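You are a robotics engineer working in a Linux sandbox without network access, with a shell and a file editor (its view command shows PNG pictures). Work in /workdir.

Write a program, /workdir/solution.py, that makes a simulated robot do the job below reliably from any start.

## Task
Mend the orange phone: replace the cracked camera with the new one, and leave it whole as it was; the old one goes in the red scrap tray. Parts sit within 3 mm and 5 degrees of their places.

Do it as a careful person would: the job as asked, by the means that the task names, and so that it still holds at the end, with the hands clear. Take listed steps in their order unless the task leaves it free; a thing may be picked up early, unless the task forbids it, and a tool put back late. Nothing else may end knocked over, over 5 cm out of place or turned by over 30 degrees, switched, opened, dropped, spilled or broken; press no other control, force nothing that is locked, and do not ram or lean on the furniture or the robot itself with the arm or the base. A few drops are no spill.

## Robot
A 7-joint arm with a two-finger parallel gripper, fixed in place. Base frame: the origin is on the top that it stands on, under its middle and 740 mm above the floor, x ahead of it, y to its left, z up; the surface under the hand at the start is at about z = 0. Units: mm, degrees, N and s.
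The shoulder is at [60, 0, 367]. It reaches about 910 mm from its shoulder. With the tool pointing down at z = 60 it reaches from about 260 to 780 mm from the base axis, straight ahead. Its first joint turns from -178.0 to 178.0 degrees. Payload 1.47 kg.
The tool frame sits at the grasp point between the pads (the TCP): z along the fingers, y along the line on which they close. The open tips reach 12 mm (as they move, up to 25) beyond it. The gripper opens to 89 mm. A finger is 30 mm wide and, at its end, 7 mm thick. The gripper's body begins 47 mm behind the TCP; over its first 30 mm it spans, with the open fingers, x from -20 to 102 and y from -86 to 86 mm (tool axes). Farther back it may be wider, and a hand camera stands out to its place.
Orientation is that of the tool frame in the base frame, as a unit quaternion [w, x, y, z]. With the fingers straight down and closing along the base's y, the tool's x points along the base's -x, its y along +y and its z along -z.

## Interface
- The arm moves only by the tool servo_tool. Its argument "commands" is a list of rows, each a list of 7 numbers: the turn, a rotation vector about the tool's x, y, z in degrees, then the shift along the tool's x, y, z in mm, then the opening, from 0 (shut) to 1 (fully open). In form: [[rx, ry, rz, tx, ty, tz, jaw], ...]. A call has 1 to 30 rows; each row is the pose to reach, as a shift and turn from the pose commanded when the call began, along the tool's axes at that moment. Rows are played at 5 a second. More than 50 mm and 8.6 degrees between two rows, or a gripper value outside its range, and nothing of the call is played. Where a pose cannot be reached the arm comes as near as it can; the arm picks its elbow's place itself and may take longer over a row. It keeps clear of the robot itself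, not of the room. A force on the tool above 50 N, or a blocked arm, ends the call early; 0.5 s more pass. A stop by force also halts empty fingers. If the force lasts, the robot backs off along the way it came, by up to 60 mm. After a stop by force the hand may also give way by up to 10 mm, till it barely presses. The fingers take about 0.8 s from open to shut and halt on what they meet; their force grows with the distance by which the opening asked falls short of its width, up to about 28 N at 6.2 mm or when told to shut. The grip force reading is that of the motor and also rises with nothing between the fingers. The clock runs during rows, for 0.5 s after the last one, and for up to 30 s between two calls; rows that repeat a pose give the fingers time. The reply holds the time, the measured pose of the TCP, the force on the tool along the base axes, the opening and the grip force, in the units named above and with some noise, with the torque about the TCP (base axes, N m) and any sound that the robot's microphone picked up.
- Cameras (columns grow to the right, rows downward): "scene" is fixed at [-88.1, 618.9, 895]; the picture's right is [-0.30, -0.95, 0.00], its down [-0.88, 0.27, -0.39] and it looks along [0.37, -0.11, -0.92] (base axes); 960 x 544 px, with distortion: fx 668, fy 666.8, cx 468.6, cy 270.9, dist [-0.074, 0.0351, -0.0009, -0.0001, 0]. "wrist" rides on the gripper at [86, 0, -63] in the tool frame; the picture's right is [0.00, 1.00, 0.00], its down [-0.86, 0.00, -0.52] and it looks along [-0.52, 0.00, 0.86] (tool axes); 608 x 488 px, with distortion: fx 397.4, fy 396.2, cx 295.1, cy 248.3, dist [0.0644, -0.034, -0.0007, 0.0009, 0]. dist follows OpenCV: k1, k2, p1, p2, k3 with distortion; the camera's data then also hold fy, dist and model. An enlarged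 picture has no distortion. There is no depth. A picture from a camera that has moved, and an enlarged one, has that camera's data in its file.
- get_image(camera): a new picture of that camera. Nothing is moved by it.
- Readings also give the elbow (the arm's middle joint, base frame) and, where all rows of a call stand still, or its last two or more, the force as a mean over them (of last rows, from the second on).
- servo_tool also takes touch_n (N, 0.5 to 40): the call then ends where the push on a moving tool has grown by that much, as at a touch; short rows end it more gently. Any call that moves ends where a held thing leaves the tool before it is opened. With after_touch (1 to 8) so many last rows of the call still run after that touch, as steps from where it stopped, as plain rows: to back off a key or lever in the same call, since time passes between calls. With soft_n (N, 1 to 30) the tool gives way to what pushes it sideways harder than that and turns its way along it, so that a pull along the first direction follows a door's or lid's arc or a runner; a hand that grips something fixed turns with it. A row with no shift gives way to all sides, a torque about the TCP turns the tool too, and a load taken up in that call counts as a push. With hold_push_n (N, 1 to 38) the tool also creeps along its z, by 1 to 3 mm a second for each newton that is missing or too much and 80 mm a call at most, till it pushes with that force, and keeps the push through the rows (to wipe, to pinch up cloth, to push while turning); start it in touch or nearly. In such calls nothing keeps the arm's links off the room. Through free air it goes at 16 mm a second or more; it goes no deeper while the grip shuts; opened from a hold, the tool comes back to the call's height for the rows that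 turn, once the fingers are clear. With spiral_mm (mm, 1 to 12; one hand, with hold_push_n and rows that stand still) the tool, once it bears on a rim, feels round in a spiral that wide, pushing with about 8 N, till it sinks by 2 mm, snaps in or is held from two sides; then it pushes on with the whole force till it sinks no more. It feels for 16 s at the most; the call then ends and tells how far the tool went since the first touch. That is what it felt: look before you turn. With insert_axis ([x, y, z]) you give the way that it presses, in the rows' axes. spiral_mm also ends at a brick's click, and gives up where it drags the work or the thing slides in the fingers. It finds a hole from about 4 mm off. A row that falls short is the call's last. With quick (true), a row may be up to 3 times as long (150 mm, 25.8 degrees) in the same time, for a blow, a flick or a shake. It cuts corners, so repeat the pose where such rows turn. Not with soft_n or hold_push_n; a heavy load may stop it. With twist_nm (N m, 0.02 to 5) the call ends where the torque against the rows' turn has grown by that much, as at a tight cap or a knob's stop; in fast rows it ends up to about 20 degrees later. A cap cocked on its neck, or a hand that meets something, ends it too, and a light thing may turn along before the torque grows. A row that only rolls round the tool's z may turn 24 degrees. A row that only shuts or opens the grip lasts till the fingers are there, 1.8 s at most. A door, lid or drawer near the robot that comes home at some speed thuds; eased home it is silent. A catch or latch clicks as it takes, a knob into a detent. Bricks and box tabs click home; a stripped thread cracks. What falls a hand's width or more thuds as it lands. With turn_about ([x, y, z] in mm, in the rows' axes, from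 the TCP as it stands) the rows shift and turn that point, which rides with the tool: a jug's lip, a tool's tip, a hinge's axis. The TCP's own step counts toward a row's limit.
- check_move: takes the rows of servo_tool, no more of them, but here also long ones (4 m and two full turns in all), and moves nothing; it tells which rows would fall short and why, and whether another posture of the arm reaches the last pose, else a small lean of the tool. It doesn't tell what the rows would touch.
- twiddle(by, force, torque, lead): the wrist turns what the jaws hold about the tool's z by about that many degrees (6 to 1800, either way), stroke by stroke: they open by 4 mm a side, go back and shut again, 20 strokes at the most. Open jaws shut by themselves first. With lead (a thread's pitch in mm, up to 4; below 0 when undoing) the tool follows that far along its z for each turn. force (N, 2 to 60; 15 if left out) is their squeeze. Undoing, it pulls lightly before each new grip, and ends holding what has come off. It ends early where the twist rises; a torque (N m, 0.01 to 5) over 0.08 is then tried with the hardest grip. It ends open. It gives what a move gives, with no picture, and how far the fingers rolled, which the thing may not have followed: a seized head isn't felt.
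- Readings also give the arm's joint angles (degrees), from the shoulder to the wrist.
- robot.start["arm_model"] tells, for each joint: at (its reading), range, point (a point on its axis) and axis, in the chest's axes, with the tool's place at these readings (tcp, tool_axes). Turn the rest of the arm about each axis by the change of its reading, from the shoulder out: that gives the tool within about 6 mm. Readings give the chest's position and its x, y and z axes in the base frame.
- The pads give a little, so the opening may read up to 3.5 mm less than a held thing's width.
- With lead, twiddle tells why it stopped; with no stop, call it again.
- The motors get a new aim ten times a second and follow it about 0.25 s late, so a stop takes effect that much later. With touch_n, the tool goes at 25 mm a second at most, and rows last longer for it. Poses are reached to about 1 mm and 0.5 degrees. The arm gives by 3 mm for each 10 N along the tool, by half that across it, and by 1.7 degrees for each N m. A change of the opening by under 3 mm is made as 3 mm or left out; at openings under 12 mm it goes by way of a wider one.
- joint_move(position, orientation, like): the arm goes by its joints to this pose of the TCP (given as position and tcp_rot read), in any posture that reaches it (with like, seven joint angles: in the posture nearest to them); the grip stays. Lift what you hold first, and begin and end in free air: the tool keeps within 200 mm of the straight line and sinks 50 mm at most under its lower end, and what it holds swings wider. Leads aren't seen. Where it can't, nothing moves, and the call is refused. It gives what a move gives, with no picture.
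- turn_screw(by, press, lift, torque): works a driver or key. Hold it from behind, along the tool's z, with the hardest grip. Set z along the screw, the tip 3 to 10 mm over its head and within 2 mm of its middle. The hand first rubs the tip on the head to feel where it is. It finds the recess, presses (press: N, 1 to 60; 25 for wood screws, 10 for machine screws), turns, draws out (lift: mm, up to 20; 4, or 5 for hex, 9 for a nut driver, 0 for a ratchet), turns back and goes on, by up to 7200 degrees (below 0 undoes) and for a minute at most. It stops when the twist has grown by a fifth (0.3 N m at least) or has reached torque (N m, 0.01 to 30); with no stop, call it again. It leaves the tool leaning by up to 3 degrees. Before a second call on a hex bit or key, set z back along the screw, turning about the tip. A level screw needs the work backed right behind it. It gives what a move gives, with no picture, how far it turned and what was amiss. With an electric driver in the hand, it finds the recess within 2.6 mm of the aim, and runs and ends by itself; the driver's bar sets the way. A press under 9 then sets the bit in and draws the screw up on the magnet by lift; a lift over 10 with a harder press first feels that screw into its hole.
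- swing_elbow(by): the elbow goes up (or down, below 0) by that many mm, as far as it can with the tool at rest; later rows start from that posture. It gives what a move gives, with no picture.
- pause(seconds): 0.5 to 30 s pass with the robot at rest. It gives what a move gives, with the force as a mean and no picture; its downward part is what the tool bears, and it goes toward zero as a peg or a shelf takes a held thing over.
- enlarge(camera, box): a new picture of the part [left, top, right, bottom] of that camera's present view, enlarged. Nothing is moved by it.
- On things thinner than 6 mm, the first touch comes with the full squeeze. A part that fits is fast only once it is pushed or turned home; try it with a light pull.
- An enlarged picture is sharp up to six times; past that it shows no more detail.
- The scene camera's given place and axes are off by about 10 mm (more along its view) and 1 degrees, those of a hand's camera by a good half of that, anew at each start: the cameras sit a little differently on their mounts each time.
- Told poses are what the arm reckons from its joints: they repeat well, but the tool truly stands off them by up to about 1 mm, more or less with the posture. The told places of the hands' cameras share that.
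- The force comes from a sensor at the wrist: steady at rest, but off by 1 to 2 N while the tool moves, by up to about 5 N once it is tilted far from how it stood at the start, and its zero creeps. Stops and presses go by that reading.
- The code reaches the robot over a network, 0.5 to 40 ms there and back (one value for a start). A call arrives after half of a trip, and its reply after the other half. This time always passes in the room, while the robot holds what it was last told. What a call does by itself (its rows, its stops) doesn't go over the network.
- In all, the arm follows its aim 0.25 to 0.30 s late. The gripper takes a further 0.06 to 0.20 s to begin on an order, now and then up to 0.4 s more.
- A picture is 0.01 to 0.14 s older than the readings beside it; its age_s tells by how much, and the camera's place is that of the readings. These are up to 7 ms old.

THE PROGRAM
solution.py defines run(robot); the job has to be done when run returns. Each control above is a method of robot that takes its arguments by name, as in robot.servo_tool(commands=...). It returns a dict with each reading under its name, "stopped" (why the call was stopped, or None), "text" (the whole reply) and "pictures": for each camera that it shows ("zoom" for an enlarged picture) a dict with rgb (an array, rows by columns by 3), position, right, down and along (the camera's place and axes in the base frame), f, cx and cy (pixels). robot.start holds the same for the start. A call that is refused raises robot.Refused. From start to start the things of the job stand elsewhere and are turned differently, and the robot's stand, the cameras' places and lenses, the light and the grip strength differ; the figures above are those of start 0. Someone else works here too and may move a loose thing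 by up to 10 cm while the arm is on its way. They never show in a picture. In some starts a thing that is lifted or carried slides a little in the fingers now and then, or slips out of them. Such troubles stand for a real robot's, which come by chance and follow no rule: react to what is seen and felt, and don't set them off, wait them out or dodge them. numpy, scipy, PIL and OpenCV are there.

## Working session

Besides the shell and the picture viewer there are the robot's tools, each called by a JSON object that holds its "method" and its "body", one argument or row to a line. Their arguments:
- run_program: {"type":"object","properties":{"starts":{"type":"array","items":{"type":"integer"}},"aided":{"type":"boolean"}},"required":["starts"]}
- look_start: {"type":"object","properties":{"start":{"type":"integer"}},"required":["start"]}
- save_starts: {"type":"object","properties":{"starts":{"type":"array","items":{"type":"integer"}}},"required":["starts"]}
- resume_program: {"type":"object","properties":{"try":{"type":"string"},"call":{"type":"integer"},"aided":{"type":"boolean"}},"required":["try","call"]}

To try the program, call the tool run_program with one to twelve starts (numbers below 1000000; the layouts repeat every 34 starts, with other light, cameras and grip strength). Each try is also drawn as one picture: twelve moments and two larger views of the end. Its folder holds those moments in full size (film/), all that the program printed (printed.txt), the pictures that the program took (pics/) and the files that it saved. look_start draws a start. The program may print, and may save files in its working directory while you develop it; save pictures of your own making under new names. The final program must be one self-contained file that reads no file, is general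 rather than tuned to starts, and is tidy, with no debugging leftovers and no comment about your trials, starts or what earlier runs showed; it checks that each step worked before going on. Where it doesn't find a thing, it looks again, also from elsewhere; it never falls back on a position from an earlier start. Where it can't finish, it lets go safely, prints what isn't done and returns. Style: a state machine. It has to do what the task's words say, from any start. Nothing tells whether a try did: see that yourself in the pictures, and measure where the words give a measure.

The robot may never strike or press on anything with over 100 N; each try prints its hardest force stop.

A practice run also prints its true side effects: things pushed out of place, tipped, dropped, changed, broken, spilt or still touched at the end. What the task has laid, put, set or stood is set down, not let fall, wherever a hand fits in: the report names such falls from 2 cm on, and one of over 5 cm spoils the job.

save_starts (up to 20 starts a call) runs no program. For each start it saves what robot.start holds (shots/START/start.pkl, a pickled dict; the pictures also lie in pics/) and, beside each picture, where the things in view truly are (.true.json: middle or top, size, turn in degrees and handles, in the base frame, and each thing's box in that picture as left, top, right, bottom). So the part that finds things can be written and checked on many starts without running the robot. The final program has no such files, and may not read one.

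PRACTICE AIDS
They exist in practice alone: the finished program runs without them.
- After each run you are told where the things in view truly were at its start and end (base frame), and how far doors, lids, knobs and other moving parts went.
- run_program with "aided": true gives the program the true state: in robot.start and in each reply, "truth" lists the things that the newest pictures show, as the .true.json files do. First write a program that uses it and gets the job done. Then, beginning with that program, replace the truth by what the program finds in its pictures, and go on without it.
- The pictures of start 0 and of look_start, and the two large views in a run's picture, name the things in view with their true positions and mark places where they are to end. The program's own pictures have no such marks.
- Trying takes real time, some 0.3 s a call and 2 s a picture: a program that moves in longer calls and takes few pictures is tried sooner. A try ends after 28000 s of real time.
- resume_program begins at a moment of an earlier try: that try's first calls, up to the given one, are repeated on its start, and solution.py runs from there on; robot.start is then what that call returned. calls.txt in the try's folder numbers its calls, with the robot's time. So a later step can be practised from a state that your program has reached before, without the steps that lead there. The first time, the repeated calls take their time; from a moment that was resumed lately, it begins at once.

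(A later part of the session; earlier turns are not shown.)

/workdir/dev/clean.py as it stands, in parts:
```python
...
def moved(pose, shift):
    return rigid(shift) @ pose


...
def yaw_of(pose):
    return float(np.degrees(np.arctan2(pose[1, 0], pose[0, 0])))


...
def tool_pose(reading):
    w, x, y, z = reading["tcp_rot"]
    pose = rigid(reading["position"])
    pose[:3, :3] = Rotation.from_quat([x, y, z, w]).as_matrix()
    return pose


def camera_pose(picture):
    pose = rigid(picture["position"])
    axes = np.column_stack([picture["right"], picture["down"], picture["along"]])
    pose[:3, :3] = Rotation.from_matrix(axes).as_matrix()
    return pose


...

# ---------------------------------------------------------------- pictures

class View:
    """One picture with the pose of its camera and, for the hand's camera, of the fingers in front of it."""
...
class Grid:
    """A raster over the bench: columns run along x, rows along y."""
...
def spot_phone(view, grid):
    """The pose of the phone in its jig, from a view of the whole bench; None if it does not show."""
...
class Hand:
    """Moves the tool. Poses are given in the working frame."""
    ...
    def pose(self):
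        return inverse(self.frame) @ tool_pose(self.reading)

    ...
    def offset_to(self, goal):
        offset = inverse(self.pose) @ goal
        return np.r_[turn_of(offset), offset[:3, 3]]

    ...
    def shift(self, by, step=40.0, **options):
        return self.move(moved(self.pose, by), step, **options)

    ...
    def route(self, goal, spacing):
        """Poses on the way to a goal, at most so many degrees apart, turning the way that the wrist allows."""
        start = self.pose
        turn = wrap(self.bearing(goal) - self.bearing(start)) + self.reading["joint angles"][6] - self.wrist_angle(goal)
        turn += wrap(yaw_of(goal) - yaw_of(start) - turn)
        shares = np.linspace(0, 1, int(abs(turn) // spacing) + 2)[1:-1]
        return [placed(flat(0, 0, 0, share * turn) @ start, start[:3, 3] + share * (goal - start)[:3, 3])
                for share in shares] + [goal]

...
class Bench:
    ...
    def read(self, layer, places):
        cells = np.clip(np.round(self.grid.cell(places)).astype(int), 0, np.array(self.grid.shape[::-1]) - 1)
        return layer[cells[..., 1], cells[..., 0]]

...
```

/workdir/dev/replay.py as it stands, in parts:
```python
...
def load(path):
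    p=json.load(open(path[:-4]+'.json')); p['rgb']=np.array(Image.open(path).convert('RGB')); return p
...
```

View /workdir/shots/86/pics/000_scene.png

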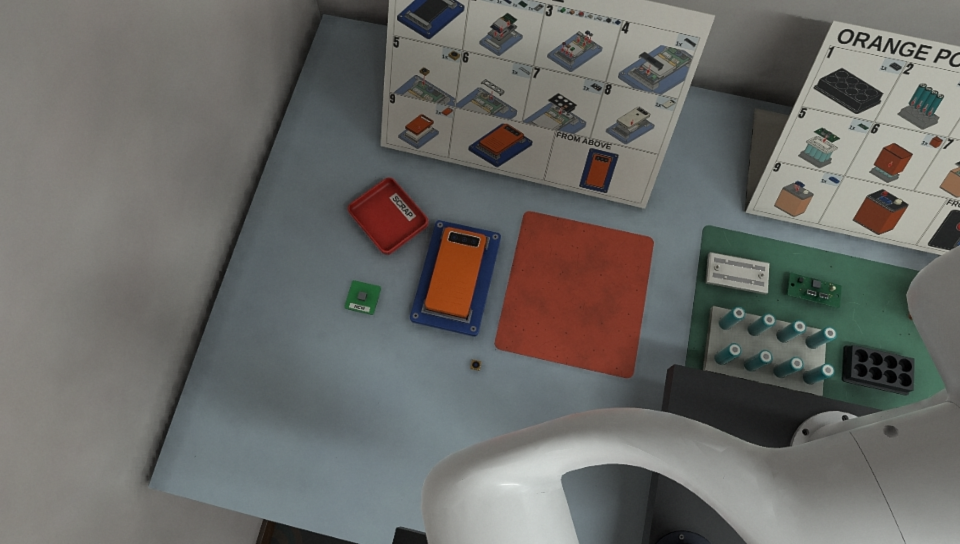

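```bash
cd /workdir; cat dev/clean.py > solution.py; cat >> solution.py <<'EOF'

def run(robot):
    h=Hand(robot)
    def chk(by):
        o=h.offset_to(moved(h.pose,by)); r=robot.check_move(commands=[[*map(float,o*k/3),1.0] for k in (1,2,3)])
        print(by,r['text'][:170].replace('\n',' '))
    print(robot.start['pictures']['scene']['position'])
    for by in ((0,0,45),(60,0,0),(60,0,45),(120,0,45),(0,-60,45),(0,60,45),(-60,0,45)): chk(by)
    print(h.shift((0,0,43)),h.pose[:3,3],h.reading['joint angles'])
    print(h.shift((60,0,0)),h.pose[:3,3],h.reading['joint angles'])
    print(h.shift((0,0,370-h.height)),h.pose[:3,3],h.reading['joint angles'])
EOF
```

```text
(no output)
```

{"method": "run_program", "body": {
  "starts": [86],
  "aided": true
}}

```text
start 86: the program ran to its end; ended at 3 s after 10 calls; force stops 0; side effects: none; picture: runs/064_start86/film.png
truly, at the start (base frame, mm): opened chassis middle [220.0, 520.0, 23.0], turned -90.0 degrees; rear shell middle [220.0, 520.0, 30.0], turned -90.0 degrees; new camera middle [100.0, 463.0, 2.0], turned 91.0 degrees; bumper case middle [220.0, 520.0, 31.0], turned -90.0 degrees; red scrap tray top [290.0, 642.0, 4.0], turned -127.0 degrees
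truly, at the end (base frame, mm): opened chassis middle [220.0, 520.0, 23.0], turned -90.0 degrees; rear shell middle [220.0, 520.0, 30.0], turned -90.0 degrees; new camera middle [100.0, 463.0, 2.0], turned 91.0 degrees; bumper case middle [220.0, 520.0, 31.0], turned -90.0 degrees; red scrap tray top [290.0, 642.0, 4.0], turned -127.0 degrees
[-100.9  428.5  944. ]
(0, 0, 45) every row is in reach
(60, 0, 0) every row is in reach
(60, 0, 45) every row is in reach
(120, 0, 45) every row is in reach
(0, -60, 45) every row is in reach
(0, 60, 45) every row is in reach
(-60, 0, 45) every row is in reach
stopped in row 3: the arm was blocked (arm near the robot's body); the commanded pose is now the measured one [-169.6  461.4  338. ] [104.1, 8.3, 13.2, 105.4, -2.2, 66.3, -62.0]
None [-109.8  460.5  336.5] [99.3, 3.7, 11.2, 111.1, -0.8, 65.2, -69.2]
None [-109.4  460.6  369.8] [98.8, 2.6, 11.7, 106.9, -0.6, 70.5, -69.4]
```

{"method": "save_starts", "body": {
  "starts": [120,136,154,170,188,204,222,238,256,272,109,115,143,149,177,183,106,108,140,142]
}}

```text
shots/120: start.pkl, pics/000_scene.true.json, pics/000_wrist.true.json
shots/136: start.pkl, pics/000_scene.true.json, pics/000_wrist.true.json
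shots/154: start.pkl, pics/000_scene.true.json, pics/000_wrist.true.json
shots/170: start.pkl, pics/000_scene.true.json, pics/000_wrist.true.json
shots/188: start.pkl, pics/000_scene.true.json, pics/000_wrist.true.json
shots/204: start.pkl, pics/000_scene.true.json, pics/000_wrist.true.json
shots/222: start.pkl, pics/000_scene.true.json, pics/000_wrist.true.json
shots/238: start.pkl, pics/000_scene.true.json, pics/000_wrist.true.json
shots/256: start.pkl, pics/000_scene.true.json, pics/000_wrist.true.json
shots/272: start.pkl, pics/000_scene.true.json, pics/000_wrist.true.json
shots/109: start.pkl, pics/000_scene.true.json, pics/000_wrist.true.json
shots/115: start.pkl, pics/000_scene.true.json, pics/000_wrist.true.json
shots/143: start.pkl, pics/000_scene.true.json, pics/000_wrist.true.json
shots/149: start.pkl, pics/000_scene.true.json, pics/000_wrist.true.json
shots/177: start.pkl, pics/000_scene.true.json, pics/000_wrist.true.json
shots/183: start.pkl, pics/000_scene.true.json, pics/000_wrist.true.json
shots/106: start.pkl, pics/000_scene.true.json, pics/000_wrist.true.json
shots/108: start.pkl, pics/000_scene.true.json, pics/000_wrist.true.json
shots/140: start.pkl, pics/000_scene.true.json, pics/000_wrist.true.json
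shots/142: start.pkl, pics/000_scene.true.json, pics/000_wrist.true.json
```

```bash
cd /workdir; python3 - <<'EOF'
import pickle,glob,numpy as np
exec(open('dev/clean.py').read())
np.set_printoptions(suppress=True,linewidth=170,precision=0)
for f in sorted(glob.glob('shots/*/start.pkl'),key=lambda f:(int(f.split('/')[1])%34,f)):
    n=int(f.split('/')[1])
    if n<80: continue
    s=pickle.load(open(f,'rb')); T=tool_pose(s); p=s['pictures']['scene']
    ph=spot_phone(View(p,camera_pose(p)),Grid((-900,-900),(900,900),3.0))
    print(n,n%34,T[:3,3],np.array(s['joint angles']),np.array(p['position']),None if ph is None else np.r_[ph[:2,3],yaw_of(ph)])
EOF
```

```text
136 0 [ 15. 466. 283.] [ 89.   2.   6. 122.  -0.  56. -84.] [-59. 625. 915.] [232. 526.  -1.]
170 0 [-40. 452. 330.] [ 96.  -1.   6. 118.   0.  63. -78.] [-48. 508. 925.] [227. 497.  -0.]
204 0 [ 90. 406. 314.] [ 79. -11.   6. 131.   1.  60. -95.] [ 15. 422. 934.] [242. 506.   0.]
238 0 [441. 250. 286.] [  27.    0.    6.  124.    0.   56. -147.] [-33. 372. 940.] [230. 523.   1.]
272 0 [256. 339. 252.] [  54.   -9.    6.  140.    1.   49. -121.] [-72. 536. 918.] [190. 512.   1.]
106 4 [ 210. -393.  310.] [-73.  -8.   4. 129.   1.  59. 110.] [694.  34. 979.] [ 528. -217.  -91.]
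140 4 [455. -85. 293.] [-101.  -54.   72.  129.   52.   80.  127.] [558. 207. 900.] [ 502. -213.  -90.]
108 6 [460.  56. 299.] [  87.  -36.  -69.  131.  -37.   68. -142.] [630. -17. 923.] [ 519. -219.  -90.]
142 6 [ 190. -321.  350.] [-73. -25.   4. 137.   2.  68. 110.] [510. 116. 923.] [ 519. -233.  -91.]
109 7 [ 400. -326.  337.] [-43.   0.  -0. 115.   0.  65. 136.] [ 359. -406.  962.] [ 282. -597. -136.]
143 7 [ 439. -200.  321.] [-41.  -7.  13. 126.   2.  62. 150.] [ 549. -529.  946.] [ 280. -609. -135.]
177 7 [ 140. -456.  274.] [-78.   2.  -2. 123.   0.  54. 100.] [ 550. -566.  943.] [ 259. -580. -136.]
115 13 [-100. -432.  250.] [-107.    4.   -3.  126.    0.   50.   69.] [ 432. -126.  957.] [ 346. -603. -134.]
149 13 [ 325. -166.  314.] [-54. -33.  20. 147.  12.  64. 137.] [ 391. -277.  944.] [ 374. -591. -135.]
183 13 [ -75. -511.  348.] [-102.   10.   -4.  101.    1.   69.   75.] [ 411. -132.  970.] [ 345. -599. -135.]
120 18 [133. 505. 332.] [ 76.   8.   6. 107.  -1.  66. -98.] [-378.   16.  388.] [202. 515.  -0.]
154 18 [460. 227. 283.] [  22.    1.    8.  123.   -0.   56. -150.] [-49. 578. 945.] [225. 498.  -1.]
188 18 [293. 314. 304.] [  47.  -14.    6.  135.    2.   58. -128.] [ -2. 619. 915.] [206. 519.  -0.]
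222 18 [416. 201. 349.] [  60.  -14.  -28.  126.   -7.   66. -145.] [-51. 358. 971.] [210. 499.   0.]
256 18 [283. 372. 253.] [  52.   -1.    6.  132.    0.   50. -121.] [ 32. 707. 910.] [231. 523.   0.]
86 18 [-170.  461.  327.] [104.   9.  13. 106.  -2.  65. -62.] [-101.  428.  944.] [226. 526.   1.]
```

```bash
cd /workdir; grep -n "jig \[\|jig uns\|pull_off cr\|refit\|insert\|seat new\|#" runs/062_start102/log.txt | awk -F: '$1>48 && $1<135' | cut -c1-170 | sed 's/  */ /g' | grep -v "hold_push_n': [123][0-9]"
```

```text
50: # 160 {'touch_n': 3} [ 80.4 -204.5 27.1] F [ 0. -0.4 0.8] w 48.0 stopped in row 8: touch
52: jig [ 0. -0. 0. 0.] [ 80. 32. -7. 112. 6. 36. -110.]
54:pull_off cracked camera call 170 t 227.1
55: refit 174 [48.7 14.6 30.7 0. 0. -0.2] share 1.00 moved [ 0.7 -0.4 -0. 0. 0. -0.2] truth [48.3 14.9 28.8] top 31.0 yaw 0.0 tilt 0
56: # 179 {'touch_n': 3} [49.2 20.2 51.8] F [-0.1 0.2 0.8] w 17.3 stopped in row 3: touch
57: # 181 {} [49.4 20.2 53.1] F [-0.2 0.1 0.4] w 12.7 pop 
59: refit 184 [48.9 14.7 30.8 0. 0. -0.2] share 0.98 moved [ 0.3 0.1 -0. 0. 0. -0. ] truth [49.3 14.9 28.8] top 32.0 yaw 0.0 tilt 0
61: # 189 {'touch_n': 3} [ 48.6 148.5 30.4] F [0.1 0. 0.7] w 12.7 stopped in row 11: touch
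63: jig [-0. -0.1 0.1 -0. ] [ 95. 35. -22. 111. 20. 38. -120.]
67: jig [-0.1 -0. -0.1 -0. ] [ 96. 35. -24. 110. 22. 39. -121.]
72: refit 223 [ 91.8 47.9 4.5 -0. -0. 136.5] share 0.98 moved [ 0.3 1. 0.1 -0. 0. 0.3] truth [92.4 48.1 1.9] top 5.0 yaw 136.1 tilt 0
73: # 228 {'touch_n': 3} [99.2 52.8 25.5] F [ 0. -0.3 0.7] w 21.6 stopped in row 3: touch
76: # 236 {'touch_n': 3} [-134.8 -9.9 26.5] F [-0.1 -0.1 0.4] w 13.2 stopped in row 8: touch
78: jig [ 0.2 -0.1 0. 0. ] [ 100. 36. -28. 110. 26. 39. -124.]
83: refit 257 [-135. -2.4 4.2 0. 0. 0.9] share 0.98 moved [ 0.3 0.2 -0.2 0. 0. -0. ] truth [-134.8 -3. 1.8] top 5.0 yaw 1.1 tilt 0
84: # 262 {'touch_n': 3} [-135.1 3.8 25.4] F [-0.2 0.1 0.7] w 18.7 stopped in row 3: touch
86:seat new camera call 266 t 362.6
87: jig [0. 0. 0.1 0. ] [ 96. 43. -24. 107. 28. 36. -35.]
88: refit 273 [48. 15.1 45.9 0.6 0.2 -0.2] share 0.95 moved [-0.2 0.6 -0.1 0.6 -0. -0.3] truth [48.2 14.1 43.7] top 46.0 yaw 0.0 tilt 0
89: # 280 {'touch_n': 2.5} [48.8 20.7 56.2] F [-0.1 1.9 0. ] w 12.7 stopped in row 3: touch
90: # 281 {'hold_push_n': 6, 'spiral_mm': 3} [47.9 18.8 54. ] F [-0.2 1. 5.8] w 13.2 
91: insert 284 home [48.3 19.5 52.6] 90.1 at [47.3 18.7 54.4] 89.7 True
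92: # 285 {'hold_push_n': 8, 'soft_n': 2} [47.3 18.8 54. ] F [ 0.1 -1.5 7.2] w 12.7 
98: # 295 {} [47.9 18.1 52.7] F [3.6 6.4 6.9] w 12.7 pop 
99: # 301 {} [47.7 17.8 53.7] F [0.6 2.1 3.4] w 18.0 snap 
101:check_seat new camera call 302 t 427.4
102: refit 305 [47.4 10.5 30.8 -0.1 -0. -0.4] share 1.00 moved [-0.6 -4.5 0.1 -0.1 -0. -0.4] truth [47.2 11.1 29.7] top 33.0 yaw 0.0 tilt 0
105: jig [-0.1 0.1 -0. -0. ] [ 98. 35. -25. 111. 24. 39. -122.]
110: refit 325 [47.5 11. 31.6 0. -0. 0.1] share 1.00 moved [ 0.2 -0.3 -0. 0. -0. 0.6] truth [47.3 11. 29.8] top 33.0 yaw 0.1 tilt 0
111: # 329 {'touch_n': 3} [55.1 21. 55.6] F [ 0.3 -0.1 0.8] w 24.7 stopped in row 3: touch
115: jig [-0.1 0.1 -0. 0. ] [ 80. 32. -7. 112. 7. 36. -111.]
120: refit 355 [48.2 11.6 31.3 0. 0. -2.7] share 0.99 moved [-0. -0.5 0. 0. 0. -0.1] truth [48.4 11.9 29.8] top 33.0 yaw -3.0 tilt 0
121: # 360 {'touch_n': 3} [49.2 25. 52.5] F [0.4 0. 1.1] w 19.2 stopped in row 3: touch
124: # 368 {'touch_n': 3} [-134.6 12.9 25.4] F [0.7 0.3 0.4] w 12.7 stopped in row 9: touch
126: jig [-0.2 -0.1 0.2 -0. ] [ 99. 36. -26. 111. 24. 39. -122.]
131: refit 389 [-134.3 0.8 4.2 0. 0. 0.6] share 1.00 moved [ 0.4 0.8 -0.2 0. 0. -0. ] truth [-134.4 -0.1 1.6] top 5.0 yaw 0.0 tilt 0
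132: # 394 {'touch_n': 3} [-134.9 6.8 25.2] F [0.4 0. 0.5] w 19.7 stopped in row 3: touch
134:seat new camera call 398 t 559.7
```

```bash
cd /workdir; ls dev; wc -l dev/*.py; cat dev/build.sh; cat dev/debug.py
```

```text
bench.py
bench_v5.py
build.sh
clean.py
core.py
debug.py
drops.py
e1.py
e2.py
e3.py
e4.py
e5.py
e6.py
e7.py
e8.py
e9.py
hand.py
job.py
job_old.py
job_v5.py
job_v6.py
job_v7.py
lib.py
logf.sh
mont.py
off.py
picof.py
replay.py
sub.py
summ.py
t1.py
t2.py
t3.py
t4.py
t5.py
t6.py
tab.py
vis.py
   193 dev/bench.py
   177 dev/bench_v5.py
  1743 dev/clean.py
   173 dev/core.py
    72 dev/debug.py
    22 dev/drops.py
    19 dev/e1.py
    22 dev/e2.py
    27 dev/e3.py
    25 dev/e4.py
    20 dev/e5.py
    15 dev/e6.py
    17 dev/e7.py
    22 dev/e8.py
     9 dev/e9.py
   170 dev/hand.py
   915 dev/job.py
   338 dev/job_old.py
   804 dev/job_v5.py
   903 dev/job_v6.py
   915 dev/job_v7.py
   120 dev/lib.py
    12 dev/mont.py
    25 dev/off.py
     9 dev/picof.py
    34 dev/replay.py
     5 dev/sub.py
    13 dev/summ.py
    16 dev/t1.py
    14 dev/t2.py
    15 dev/t3.py
     9 dev/t4.py
    17 dev/t5.py
    27 dev/t6.py
    13 dev/tab.py
   292 dev/vis.py
  7222 total
#!/bin/bash
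cd /workdir
cat dev/core.py dev/vis.py dev/hand.py dev/bench.py dev/job.py > dev/clean.py
if [ "$1" = debug ]; then cat dev/clean.py dev/debug.py > solution.py; else cp dev/clean.py solution.py; fi
python3 -m py_compile solution.py && python3 -m pyflakes dev/clean.py 2>/dev/null; wc -l solution.py


# ======== DEBUG
import time as _time, traceback as _tb
np.set_printoptions(suppress=True, linewidth=170, precision=1)
_LOG = []
def _log(*a):
    _LOG.append(' '.join(map(str, a)))
    open('log.txt', 'w').write('\n'.join(_LOG) + '\n')
def _six(T):
    return None if T is None else np.r_[T[:3, 3], turn_of(T)]
class _Robot:
    def __init__(s, r):
        s.verbose = False
        s.r, s.start, s.Refused, s.n, s.truth, s.brief = r, r.start, r.Refused, 0, {}, []
    def __getattr__(s, name):
        f = getattr(s.r, name)
        def call(**kw):
            s.n += 1
            out = f(**kw)
            for t in out.get('truth') or []: s.truth[t['name']] = (s.n, t)
            if name == 'servo_tool':
                opts = {k: v for k, v in kw.items() if k != 'commands'}
                if 'hold_push_n' in opts or out['stopped'] or out.get('heard') or s.verbose:
                    P = inverse(s.rep.hand.frame) @ tool_pose(out)
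                    _log('     #', s.n, opts, P[:3, 3], 'F', np.array(out.get('mean force', out['contact_force'])), 'w', out['width'], out.get('heard', ''), (out['stopped'] or '').replace('the force on the tool changed by as much as was asked','touch').split('; the commanded')[0][:150])
            return out
        return call
def _truth(rep):
    n, t = rep.robot.truth.get(rep.part.name, (0, None))
    if t is None or n < rep.robot.n - 1: return ''
    return f"truth {apply(inverse(rep.hand.frame), t['centre'])} top {t['foot_top_z'][1]} yaw {wrap(t['yaw'] + 90 - yaw_of(rep.hand.frame)):.1f} tilt {t['tilt']}"
def _wrap(name, show):
    f = getattr(Repair, name)
    def g(self, *a, **k):
        out = f(self, *a, **k)
        _log('   ', name, self.robot.n, show(self, out, a))
        return out
    g.__name__ = name
    setattr(Repair, name, g)
_wrap('refit', lambda s, o, a: f"{_six(o[0])} share {o[1]:.2f} moved {_six(inverse(a[0]) @ o[0])} {_truth(s)}")
_wrap('inspect_camera', lambda s, o, a: f"{_six(a[0])[:3]} -> {_six(o)} {s.part.attitude} {_truth(s)}")
_wrap('inspect_layer', lambda s, o, a: f"{_six(a[0])} -> {_six(o)} {_truth(s)}")
_wrap('survey', lambda s, o, a: f"tray {_six(s.bench.tray)}")
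_wrap('grip', lambda s, o, a: f"tool {s.hand.pose[:3, 3]} head {yaw_of(s.hand.pose):.0f} w {s.hand.width} hold {s.hold[:3, 3]}")
_wrap('insert', lambda s, o, a: f"home {a[0][:3, 3]} {yaw_of(a[0]):.1f} at {s.hand.pose[:3, 3]} {yaw_of(s.hand.pose):.1f} {o}")
_wrap('release', lambda s, o, a: f"{_six(s.part.place)}")
_wrap('feel_height', lambda s, o, a: f"frame z {s.hand.frame[2, 3]:.2f}")
_sj = Repair.sight_jig
def _s(self, *a):
    f = self.hand.frame; _sj(self, *a); _log('    jig', _six(inverse(f) @ self.hand.frame)[[0, 1, 2, 5]] if f is not self.hand.frame else 'unseen', np.array(self.hand.reading['joint angles']).round())
Repair.sight_jig = _s
_unload = Hand.unload
def _u(self):
    self.robot.verbose = True; _unload(self); self.robot.verbose = False
#Hand.unload = _u
def run(robot):
    r = _Robot(robot); rep = r.rep = Repair(r); state = rep.find_phone; t0 = _time.time(); troubles = 0
    while state is not None:
        name = state.__name__
        if name not in ('choose_step', 'deliver'): _log(name, rep.part.name, 'call', r.n, 't', rep.hand.reading.get('time_s'))
        try:
            state = state()
        except (Trouble, robot.Refused) as trouble:
            rep.trouble = trouble; state = rep.recover; troubles += 'forced' not in str(trouble)
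            _log('!!', r.n, trouble)
            if 'forced' not in str(trouble): print(r.n, name, str(trouble)[:130])
            if troubles >= MAX_TROUBLES: print('debug stop'); break
        except Exception:
            _log(_tb.format_exc()); print(_tb.format_exc()[-900:]); break
    print('calls', r.n, 't', rep.hand.reading.get('time_s'), 'real', round(_time.time() - t0))
MAX_TROUBLES = 3
```

```bash
cd /workdir; cat dev/core.py dev/hand.py
```

```text
"""Mends the orange phone: strips it down to the cracked camera, scraps that, fits the new one and closes it up.

All places are in the frame of the phone's jig: x toward the phone's camera end, y to its left, z up from the bench.
"""
from copy import copy
from dataclasses import dataclass, field
from itertools import product
from typing import Callable

import cv2
import numpy as np
from scipy.ndimage import gaussian_filter1d
from scipy.optimize import least_squares
from scipy.spatial.transform import Rotation

OPEN = 88.8
SHOULDER = np.array([60.0, 0.0, 367.0])


# ---------------------------------------------------------------- geometry

def rigid(shift=(0, 0, 0), turn=(0, 0, 0)):
    """A 4 x 4 pose from a shift (mm) and a rotation vector (degrees)."""
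    pose = np.eye(4)
    pose[:3, :3] = Rotation.from_rotvec(np.asarray(turn, float), degrees=True).as_matrix()
    pose[:3, 3] = shift
    return pose


def flat(x, y, z, yaw=0.0):
    return rigid((x, y, z), (0, 0, yaw))


def hand_pose(x, y, z, heading=180.0, lean=0.0):
    """Fingers down, hand camera toward heading; lean tips the hand away from its camera."""
    return flat(x, y, z, heading) @ rigid(turn=(0, -lean, 0)) @ rigid(turn=(180, 0, 0))


def moved(pose, shift):
    return rigid(shift) @ pose


def placed(pose, place):
    return moved(pose, place - pose[:3, 3])


def apply(pose, points):
    return np.asarray(points, float) @ pose[:3, :3].T + pose[:3, 3]


def inverse(pose):
    return np.linalg.inv(pose)


def turn_of(pose):
    return Rotation.from_matrix(pose[:3, :3]).as_rotvec(degrees=True)


def yaw_of(pose):
    return float(np.degrees(np.arctan2(pose[1, 0], pose[0, 0])))


def tilt_of(pose):
    return float(np.degrees(np.arccos(np.clip(pose[2, 2], -1, 1))))


def wrap(angle, period=360.0):
    return (angle + period / 2) % period - period / 2


def direction(angle):
    return np.array([np.cos(np.radians(angle)), np.sin(np.radians(angle))])


def tool_pose(reading):
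    w, x, y, z = reading["tcp_rot"]
    pose = rigid(reading["position"])
    pose[:3, :3] = Rotation.from_quat([x, y, z, w]).as_matrix()
    return pose


def camera_pose(picture):
    pose = rigid(picture["position"])
    axes = np.column_stack([picture["right"], picture["down"], picture["along"]])
    pose[:3, :3] = Rotation.from_matrix(axes).as_matrix()
    return pose


def tip_depth(opening):
    """How far the fingertips reach beyond the TCP."""
    return float(np.interp(opening, [0, 12, 18, 27, 36, 44, 52.8, 61.9, 76.1, 88.8],
                           [24.5, 25.2, 25.3, 25.05, 24.5, 23.7, 22.5, 20.8, 16.8, 12.2]))


# ---------------------------------------------------------------- pictures

class View:
    """One picture with the pose of its camera and, for the hand's camera, of the fingers in front of it."""

    def __init__(self, picture, pose, tool=None, opening=OPEN, gains=(1, 1, 1)):
        self.rgb = np.asarray(picture["rgb"], np.float32) * np.asarray(gains, np.float32)
        self.pose, self.tool, self.opening = pose, tool, opening
        self.focal = np.array([picture["f"], picture.get("fy", picture["f"])], float)
        self.centre = np.array([picture["cx"], picture["cy"]], float)
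        self.dist = np.asarray(picture.get("dist", np.zeros(5)), float)
        self.size = np.array(self.rgb.shape[1::-1])

    def within(self, frame):
        """The same view, told in another frame."""
        view = copy(self)
        view.pose, view.tool = inverse(frame) @ self.pose, inverse(frame) @ self.tool
        return view

    def project(self, points, pose=None):
        local = apply(inverse(self.pose if pose is None else pose), points)
        depth = np.maximum(local[..., 2], 1e-3)
        x, y = np.clip(local[..., 0] / depth, -1.6, 1.6), np.clip(local[..., 1] / depth, -1.6, 1.6)
        k1, k2, p1, p2, k3 = self.dist
        r2 = np.minimum(x * x + y * y, 2.2)
        gain = 1 + r2 * (k1 + r2 * (k2 + r2 * k3))
        bent = np.stack([x * gain + 2 * p1 * x * y + p2 * (r2 + 2 * x * x),
                         y * gain + p1 * (r2 + 2 * y * y) + 2 * p2 * x * y], -1)
        return bent * self.focal + self.centre

    def sees(self, points):
        """Which points lie in the picture and not behind a finger."""
        pixels = self.project(points)
        seen = np.all((pixels >= 2) & (pixels <= self.size - 3), -1)
        if self.tool is not None:
            eye = apply(inverse(self.tool), self.pose[:3, 3])
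            sight = apply(inverse(self.tool), points) - eye
            for x in (17, 0, -15):
                share = (x - eye[0]) / np.minimum(sight[..., 0], -1e-6)
                rise = tip_depth(self.opening) + 1 - eye[2] - share * sight[..., 2]
                beside = np.abs(eye[1] + share * sight[..., 1]) - self.opening / 2
                seen &= ~((share < 1) & (rise > 0) & (beside > -1.2) & (beside < 11 + 0.8 * rise))
        return seen

    def slide_to(self, points, z):
        """Where the lines of sight through points meet the level z."""
        eye = self.pose[:3, 3]
        return eye + (points - eye) * (z - eye[2]) / (points[..., 2:] - eye[2])

    def sample(self, pixels):
        pixels = pixels.astype(np.float32)
        return cv2.remap(self.rgb, pixels[..., 0], pixels[..., 1], cv2.INTER_LINEAR, borderMode=cv2.BORDER_REPLICATE)

    def plan(self, grid, z):
        """The picture as seen from straight above on the level z, and where it holds."""
        points = grid.points(z)
        return self.sample(self.project(points)), self.sees(points)


class Grid:
    """A raster over the bench: columns run along x, rows along y."""

    def __init__(self, low, high, step):
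        self.low, self.step = np.asarray(low, float), step
        self.shape = tuple(np.ceil((np.asarray(high) - self.low) / step).astype(int)[::-1] + 1)

    @classmethod
    def around(cls, centre, half, step):
        return cls(np.asarray(centre[:2]) - half, np.asarray(centre[:2]) + half, step)

    def points(self, z):
        rows, columns = np.indices(self.shape)
        return np.dstack([self.place(np.dstack([columns, rows])), np.full(self.shape, z)])

    def place(self, cells):
        return self.low + np.asarray(cells, float) * self.step

    def cell(self, places):
        return (np.asarray(places, float)[..., :2] - self.low) / self.step


# ---------------------------------------------------------------- motion

class Trouble(Exception):
    """A step did not work; the state machine decides what comes next."""


class Hand:
    """Moves the tool. Poses are given in the working frame."""

    def __init__(self, robot):
        self.robot = robot
        self.reading = robot.start
        self.frame = np.eye(4)
        self.opening = OPEN
        self.sounds = ""

    @property
    def pose(self):
        return inverse(self.frame) @ tool_pose(self.reading)

    @property
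    def height(self):
        return self.pose[2, 3]

    @property
    def width(self):
        return self.reading["width"]

    @property
    def force(self):
        return np.asarray(self.reading.get("mean force", self.reading["contact_force"])) @ self.frame[:3, :3]

    def heard(self, sound):
        return sound in self.sounds

    def snapped(self):
        """Whether the last sound was that of a part going home."""
        return self.sounds.rfind("snap") > self.sounds.rfind("pop")

    def play(self, steps, **options):
        """Plays rows of (turn, shift) along the tool's axes; tells why they were cut short."""
        jaw = float(np.clip(self.opening / OPEN, 0, 1))
        rows = [[*map(float, step), jaw] for step in steps]
        self.reading = self.robot.servo_tool(commands=rows, **options)
        self.sounds += str(self.reading.get("heard", ""))
        return self.reading["stopped"]

    def rest(self, rows=2, **options):
        return self.play(np.zeros((rows, 6)), **options)

    def set_opening(self, opening, rows=2):
        self.opening = min(opening, OPEN)
        self.rest(rows)

    def close(self, opening):
        """Closes the fingers and waits until they stand still."""
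        self.opening = opening
        for _ in range(6):
            before = self.width
            if not self.rest(2) and abs(self.width - before) < 0.4:
                return

    def offset_to(self, goal):
        offset = inverse(self.pose) @ goal
        return np.r_[turn_of(offset), offset[:3, 3]]

    def move(self, goal, step=40.0, **options):
        """Goes straight to a pose, in as many calls as that takes."""
        while True:
            offset = self.offset_to(goal)
            turn = 7.5 if np.hypot(*offset[:2]) > 2 else 8.2
            count = int(max(1, np.ceil(np.linalg.norm(offset[3:]) / step), np.ceil(np.linalg.norm(offset[:3]) / turn)))
            shares = np.arange(1, count + 1) / count
            if count > 1:
                shares = np.r_[0.4 / count, shares[:-1], 1 - 0.4 / count, 1]
            stopped = self.play(np.outer(shares[:30], offset), **options)
            if stopped or len(shares) <= 30:
                return stopped

    def shift(self, by, step=40.0, **options):
        return self.move(moved(self.pose, by), step, **options)

    def settle(self, goal, within=0.25, tries=7):
        """Creeps up on a pose until the measured pose agrees with it."""
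        for attempt in range(tries):
            offset = self.offset_to(goal)
            if np.hypot(*offset[3:5]) < within and abs(offset[5]) < 2 * within and np.abs(offset[:3]).max() < within:
                return
            if np.linalg.norm(offset[3:]) > 3 or np.linalg.norm(offset[:3]) > 2:
                self.move(goal, 20)
            else:
                self.play([0.65 * offset] * 2)

    def touch_down(self, depth, force=2.5, step=1.0):
        """Sinks by up to depth; true if something was met on the way."""
        down = self.pose[:3, :3].T @ [0, 0, -1]
        while depth > 1e-6:
            count = int(min(30, np.ceil(depth / step)))
            stretch = min(depth, count * step)
            if self.play([np.r_[0, 0, 0, down * stretch * k / count] for k in range(1, count + 1)], touch_n=force):
                return True
            depth -= stretch
        return False

    def sink(self, goal, force=2.5):
        """Sinks to a pose, steering to stay straight above it; true if something was met on the way."""
        for _ in range(20):
            if self.height < goal[2, 3] + 0.5:
                break
            offset = self.offset_to(moved(goal, (0, 0, max(self.height - goal[2, 3] - 3, 0))))
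            offset[:5] *= 0.6
            if self.play(np.outer((0.4, 0.7, 1), offset), touch_n=force):
                return True
        return False

    def unload(self):
        """Lets a push die away, so that the hand does not jump when the grip opens."""
        self.rest(3)
        for _ in range(10):
            if np.abs(self.force).max() < 3.5:
                return
            self.play([np.r_[0, 0, 0, self.force @ self.pose[:3, :3] * (0.17, 0.17, 0.24)]] * 4)

    def bearing(self, pose):
        x, y, _ = apply(self.frame, pose[:3, 3]) - SHOULDER
        return float(np.degrees(np.arctan2(y, x)))

    def wrist_angle(self, pose):
        """About what the last joint reads with the tool at this pose."""
        return wrap(self.bearing(pose) - yaw_of(self.frame @ pose))

    def reaches(self, pose):
        wrist = apply(self.frame @ pose, (0, 0, -247)) - SHOULDER
        return np.hypot(*wrist[:2]) > 240 and np.linalg.norm(wrist) < 708 and abs(self.wrist_angle(pose)) < 166

    def go(self, goal, step=40.0):
        """A move through free air."""
        stopped = self.move(goal, step)
        if stopped:
            raise Trouble(f"a move was cut short ({stopped})")

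    def rise(self, level, step=15.0):
        if self.height < level - 1.5:
            self.go(moved(self.pose, (0, 0, level - self.height)), step)

    def route(self, goal, spacing):
        """Poses on the way to a goal, at most so many degrees apart, turning the way that the wrist allows."""
        start = self.pose
        turn = wrap(self.bearing(goal) - self.bearing(start)) + self.reading["joint angles"][6] - self.wrist_angle(goal)
        turn += wrap(yaw_of(goal) - yaw_of(start) - turn)
        shares = np.linspace(0, 1, int(abs(turn) // spacing) + 2)[1:-1]
        return [placed(flat(0, 0, 0, share * turn) @ start, start[:3, 3] + share * (goal - start)[:3, 3])
                for share in shares] + [goal]

    def travel(self, goal, step=40.0):
        for pose in self.route(goal, 140):
            self.go(pose, step)

    def is_twisted(self):
        joints = self.reading["joint angles"]
        return max(abs(joints[2]), abs(joints[4]), abs(joints[6] - self.wrist_angle(self.pose))) > 45

    def unwind(self, goal):
        """Goes to a pose high over the bench and takes up the posture with the elbow on top."""
        pose = self.frame @ goal
        x, y, z, w = Rotation.from_matrix(pose[:3, :3]).as_quat()
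        self.reading = self.robot.joint_move(position=pose[:3, 3].tolist(), orientation=[w, x, y, z],
                                             like=[self.bearing(goal), 10, 0, 100, 0, 70, self.wrist_angle(goal)])
```

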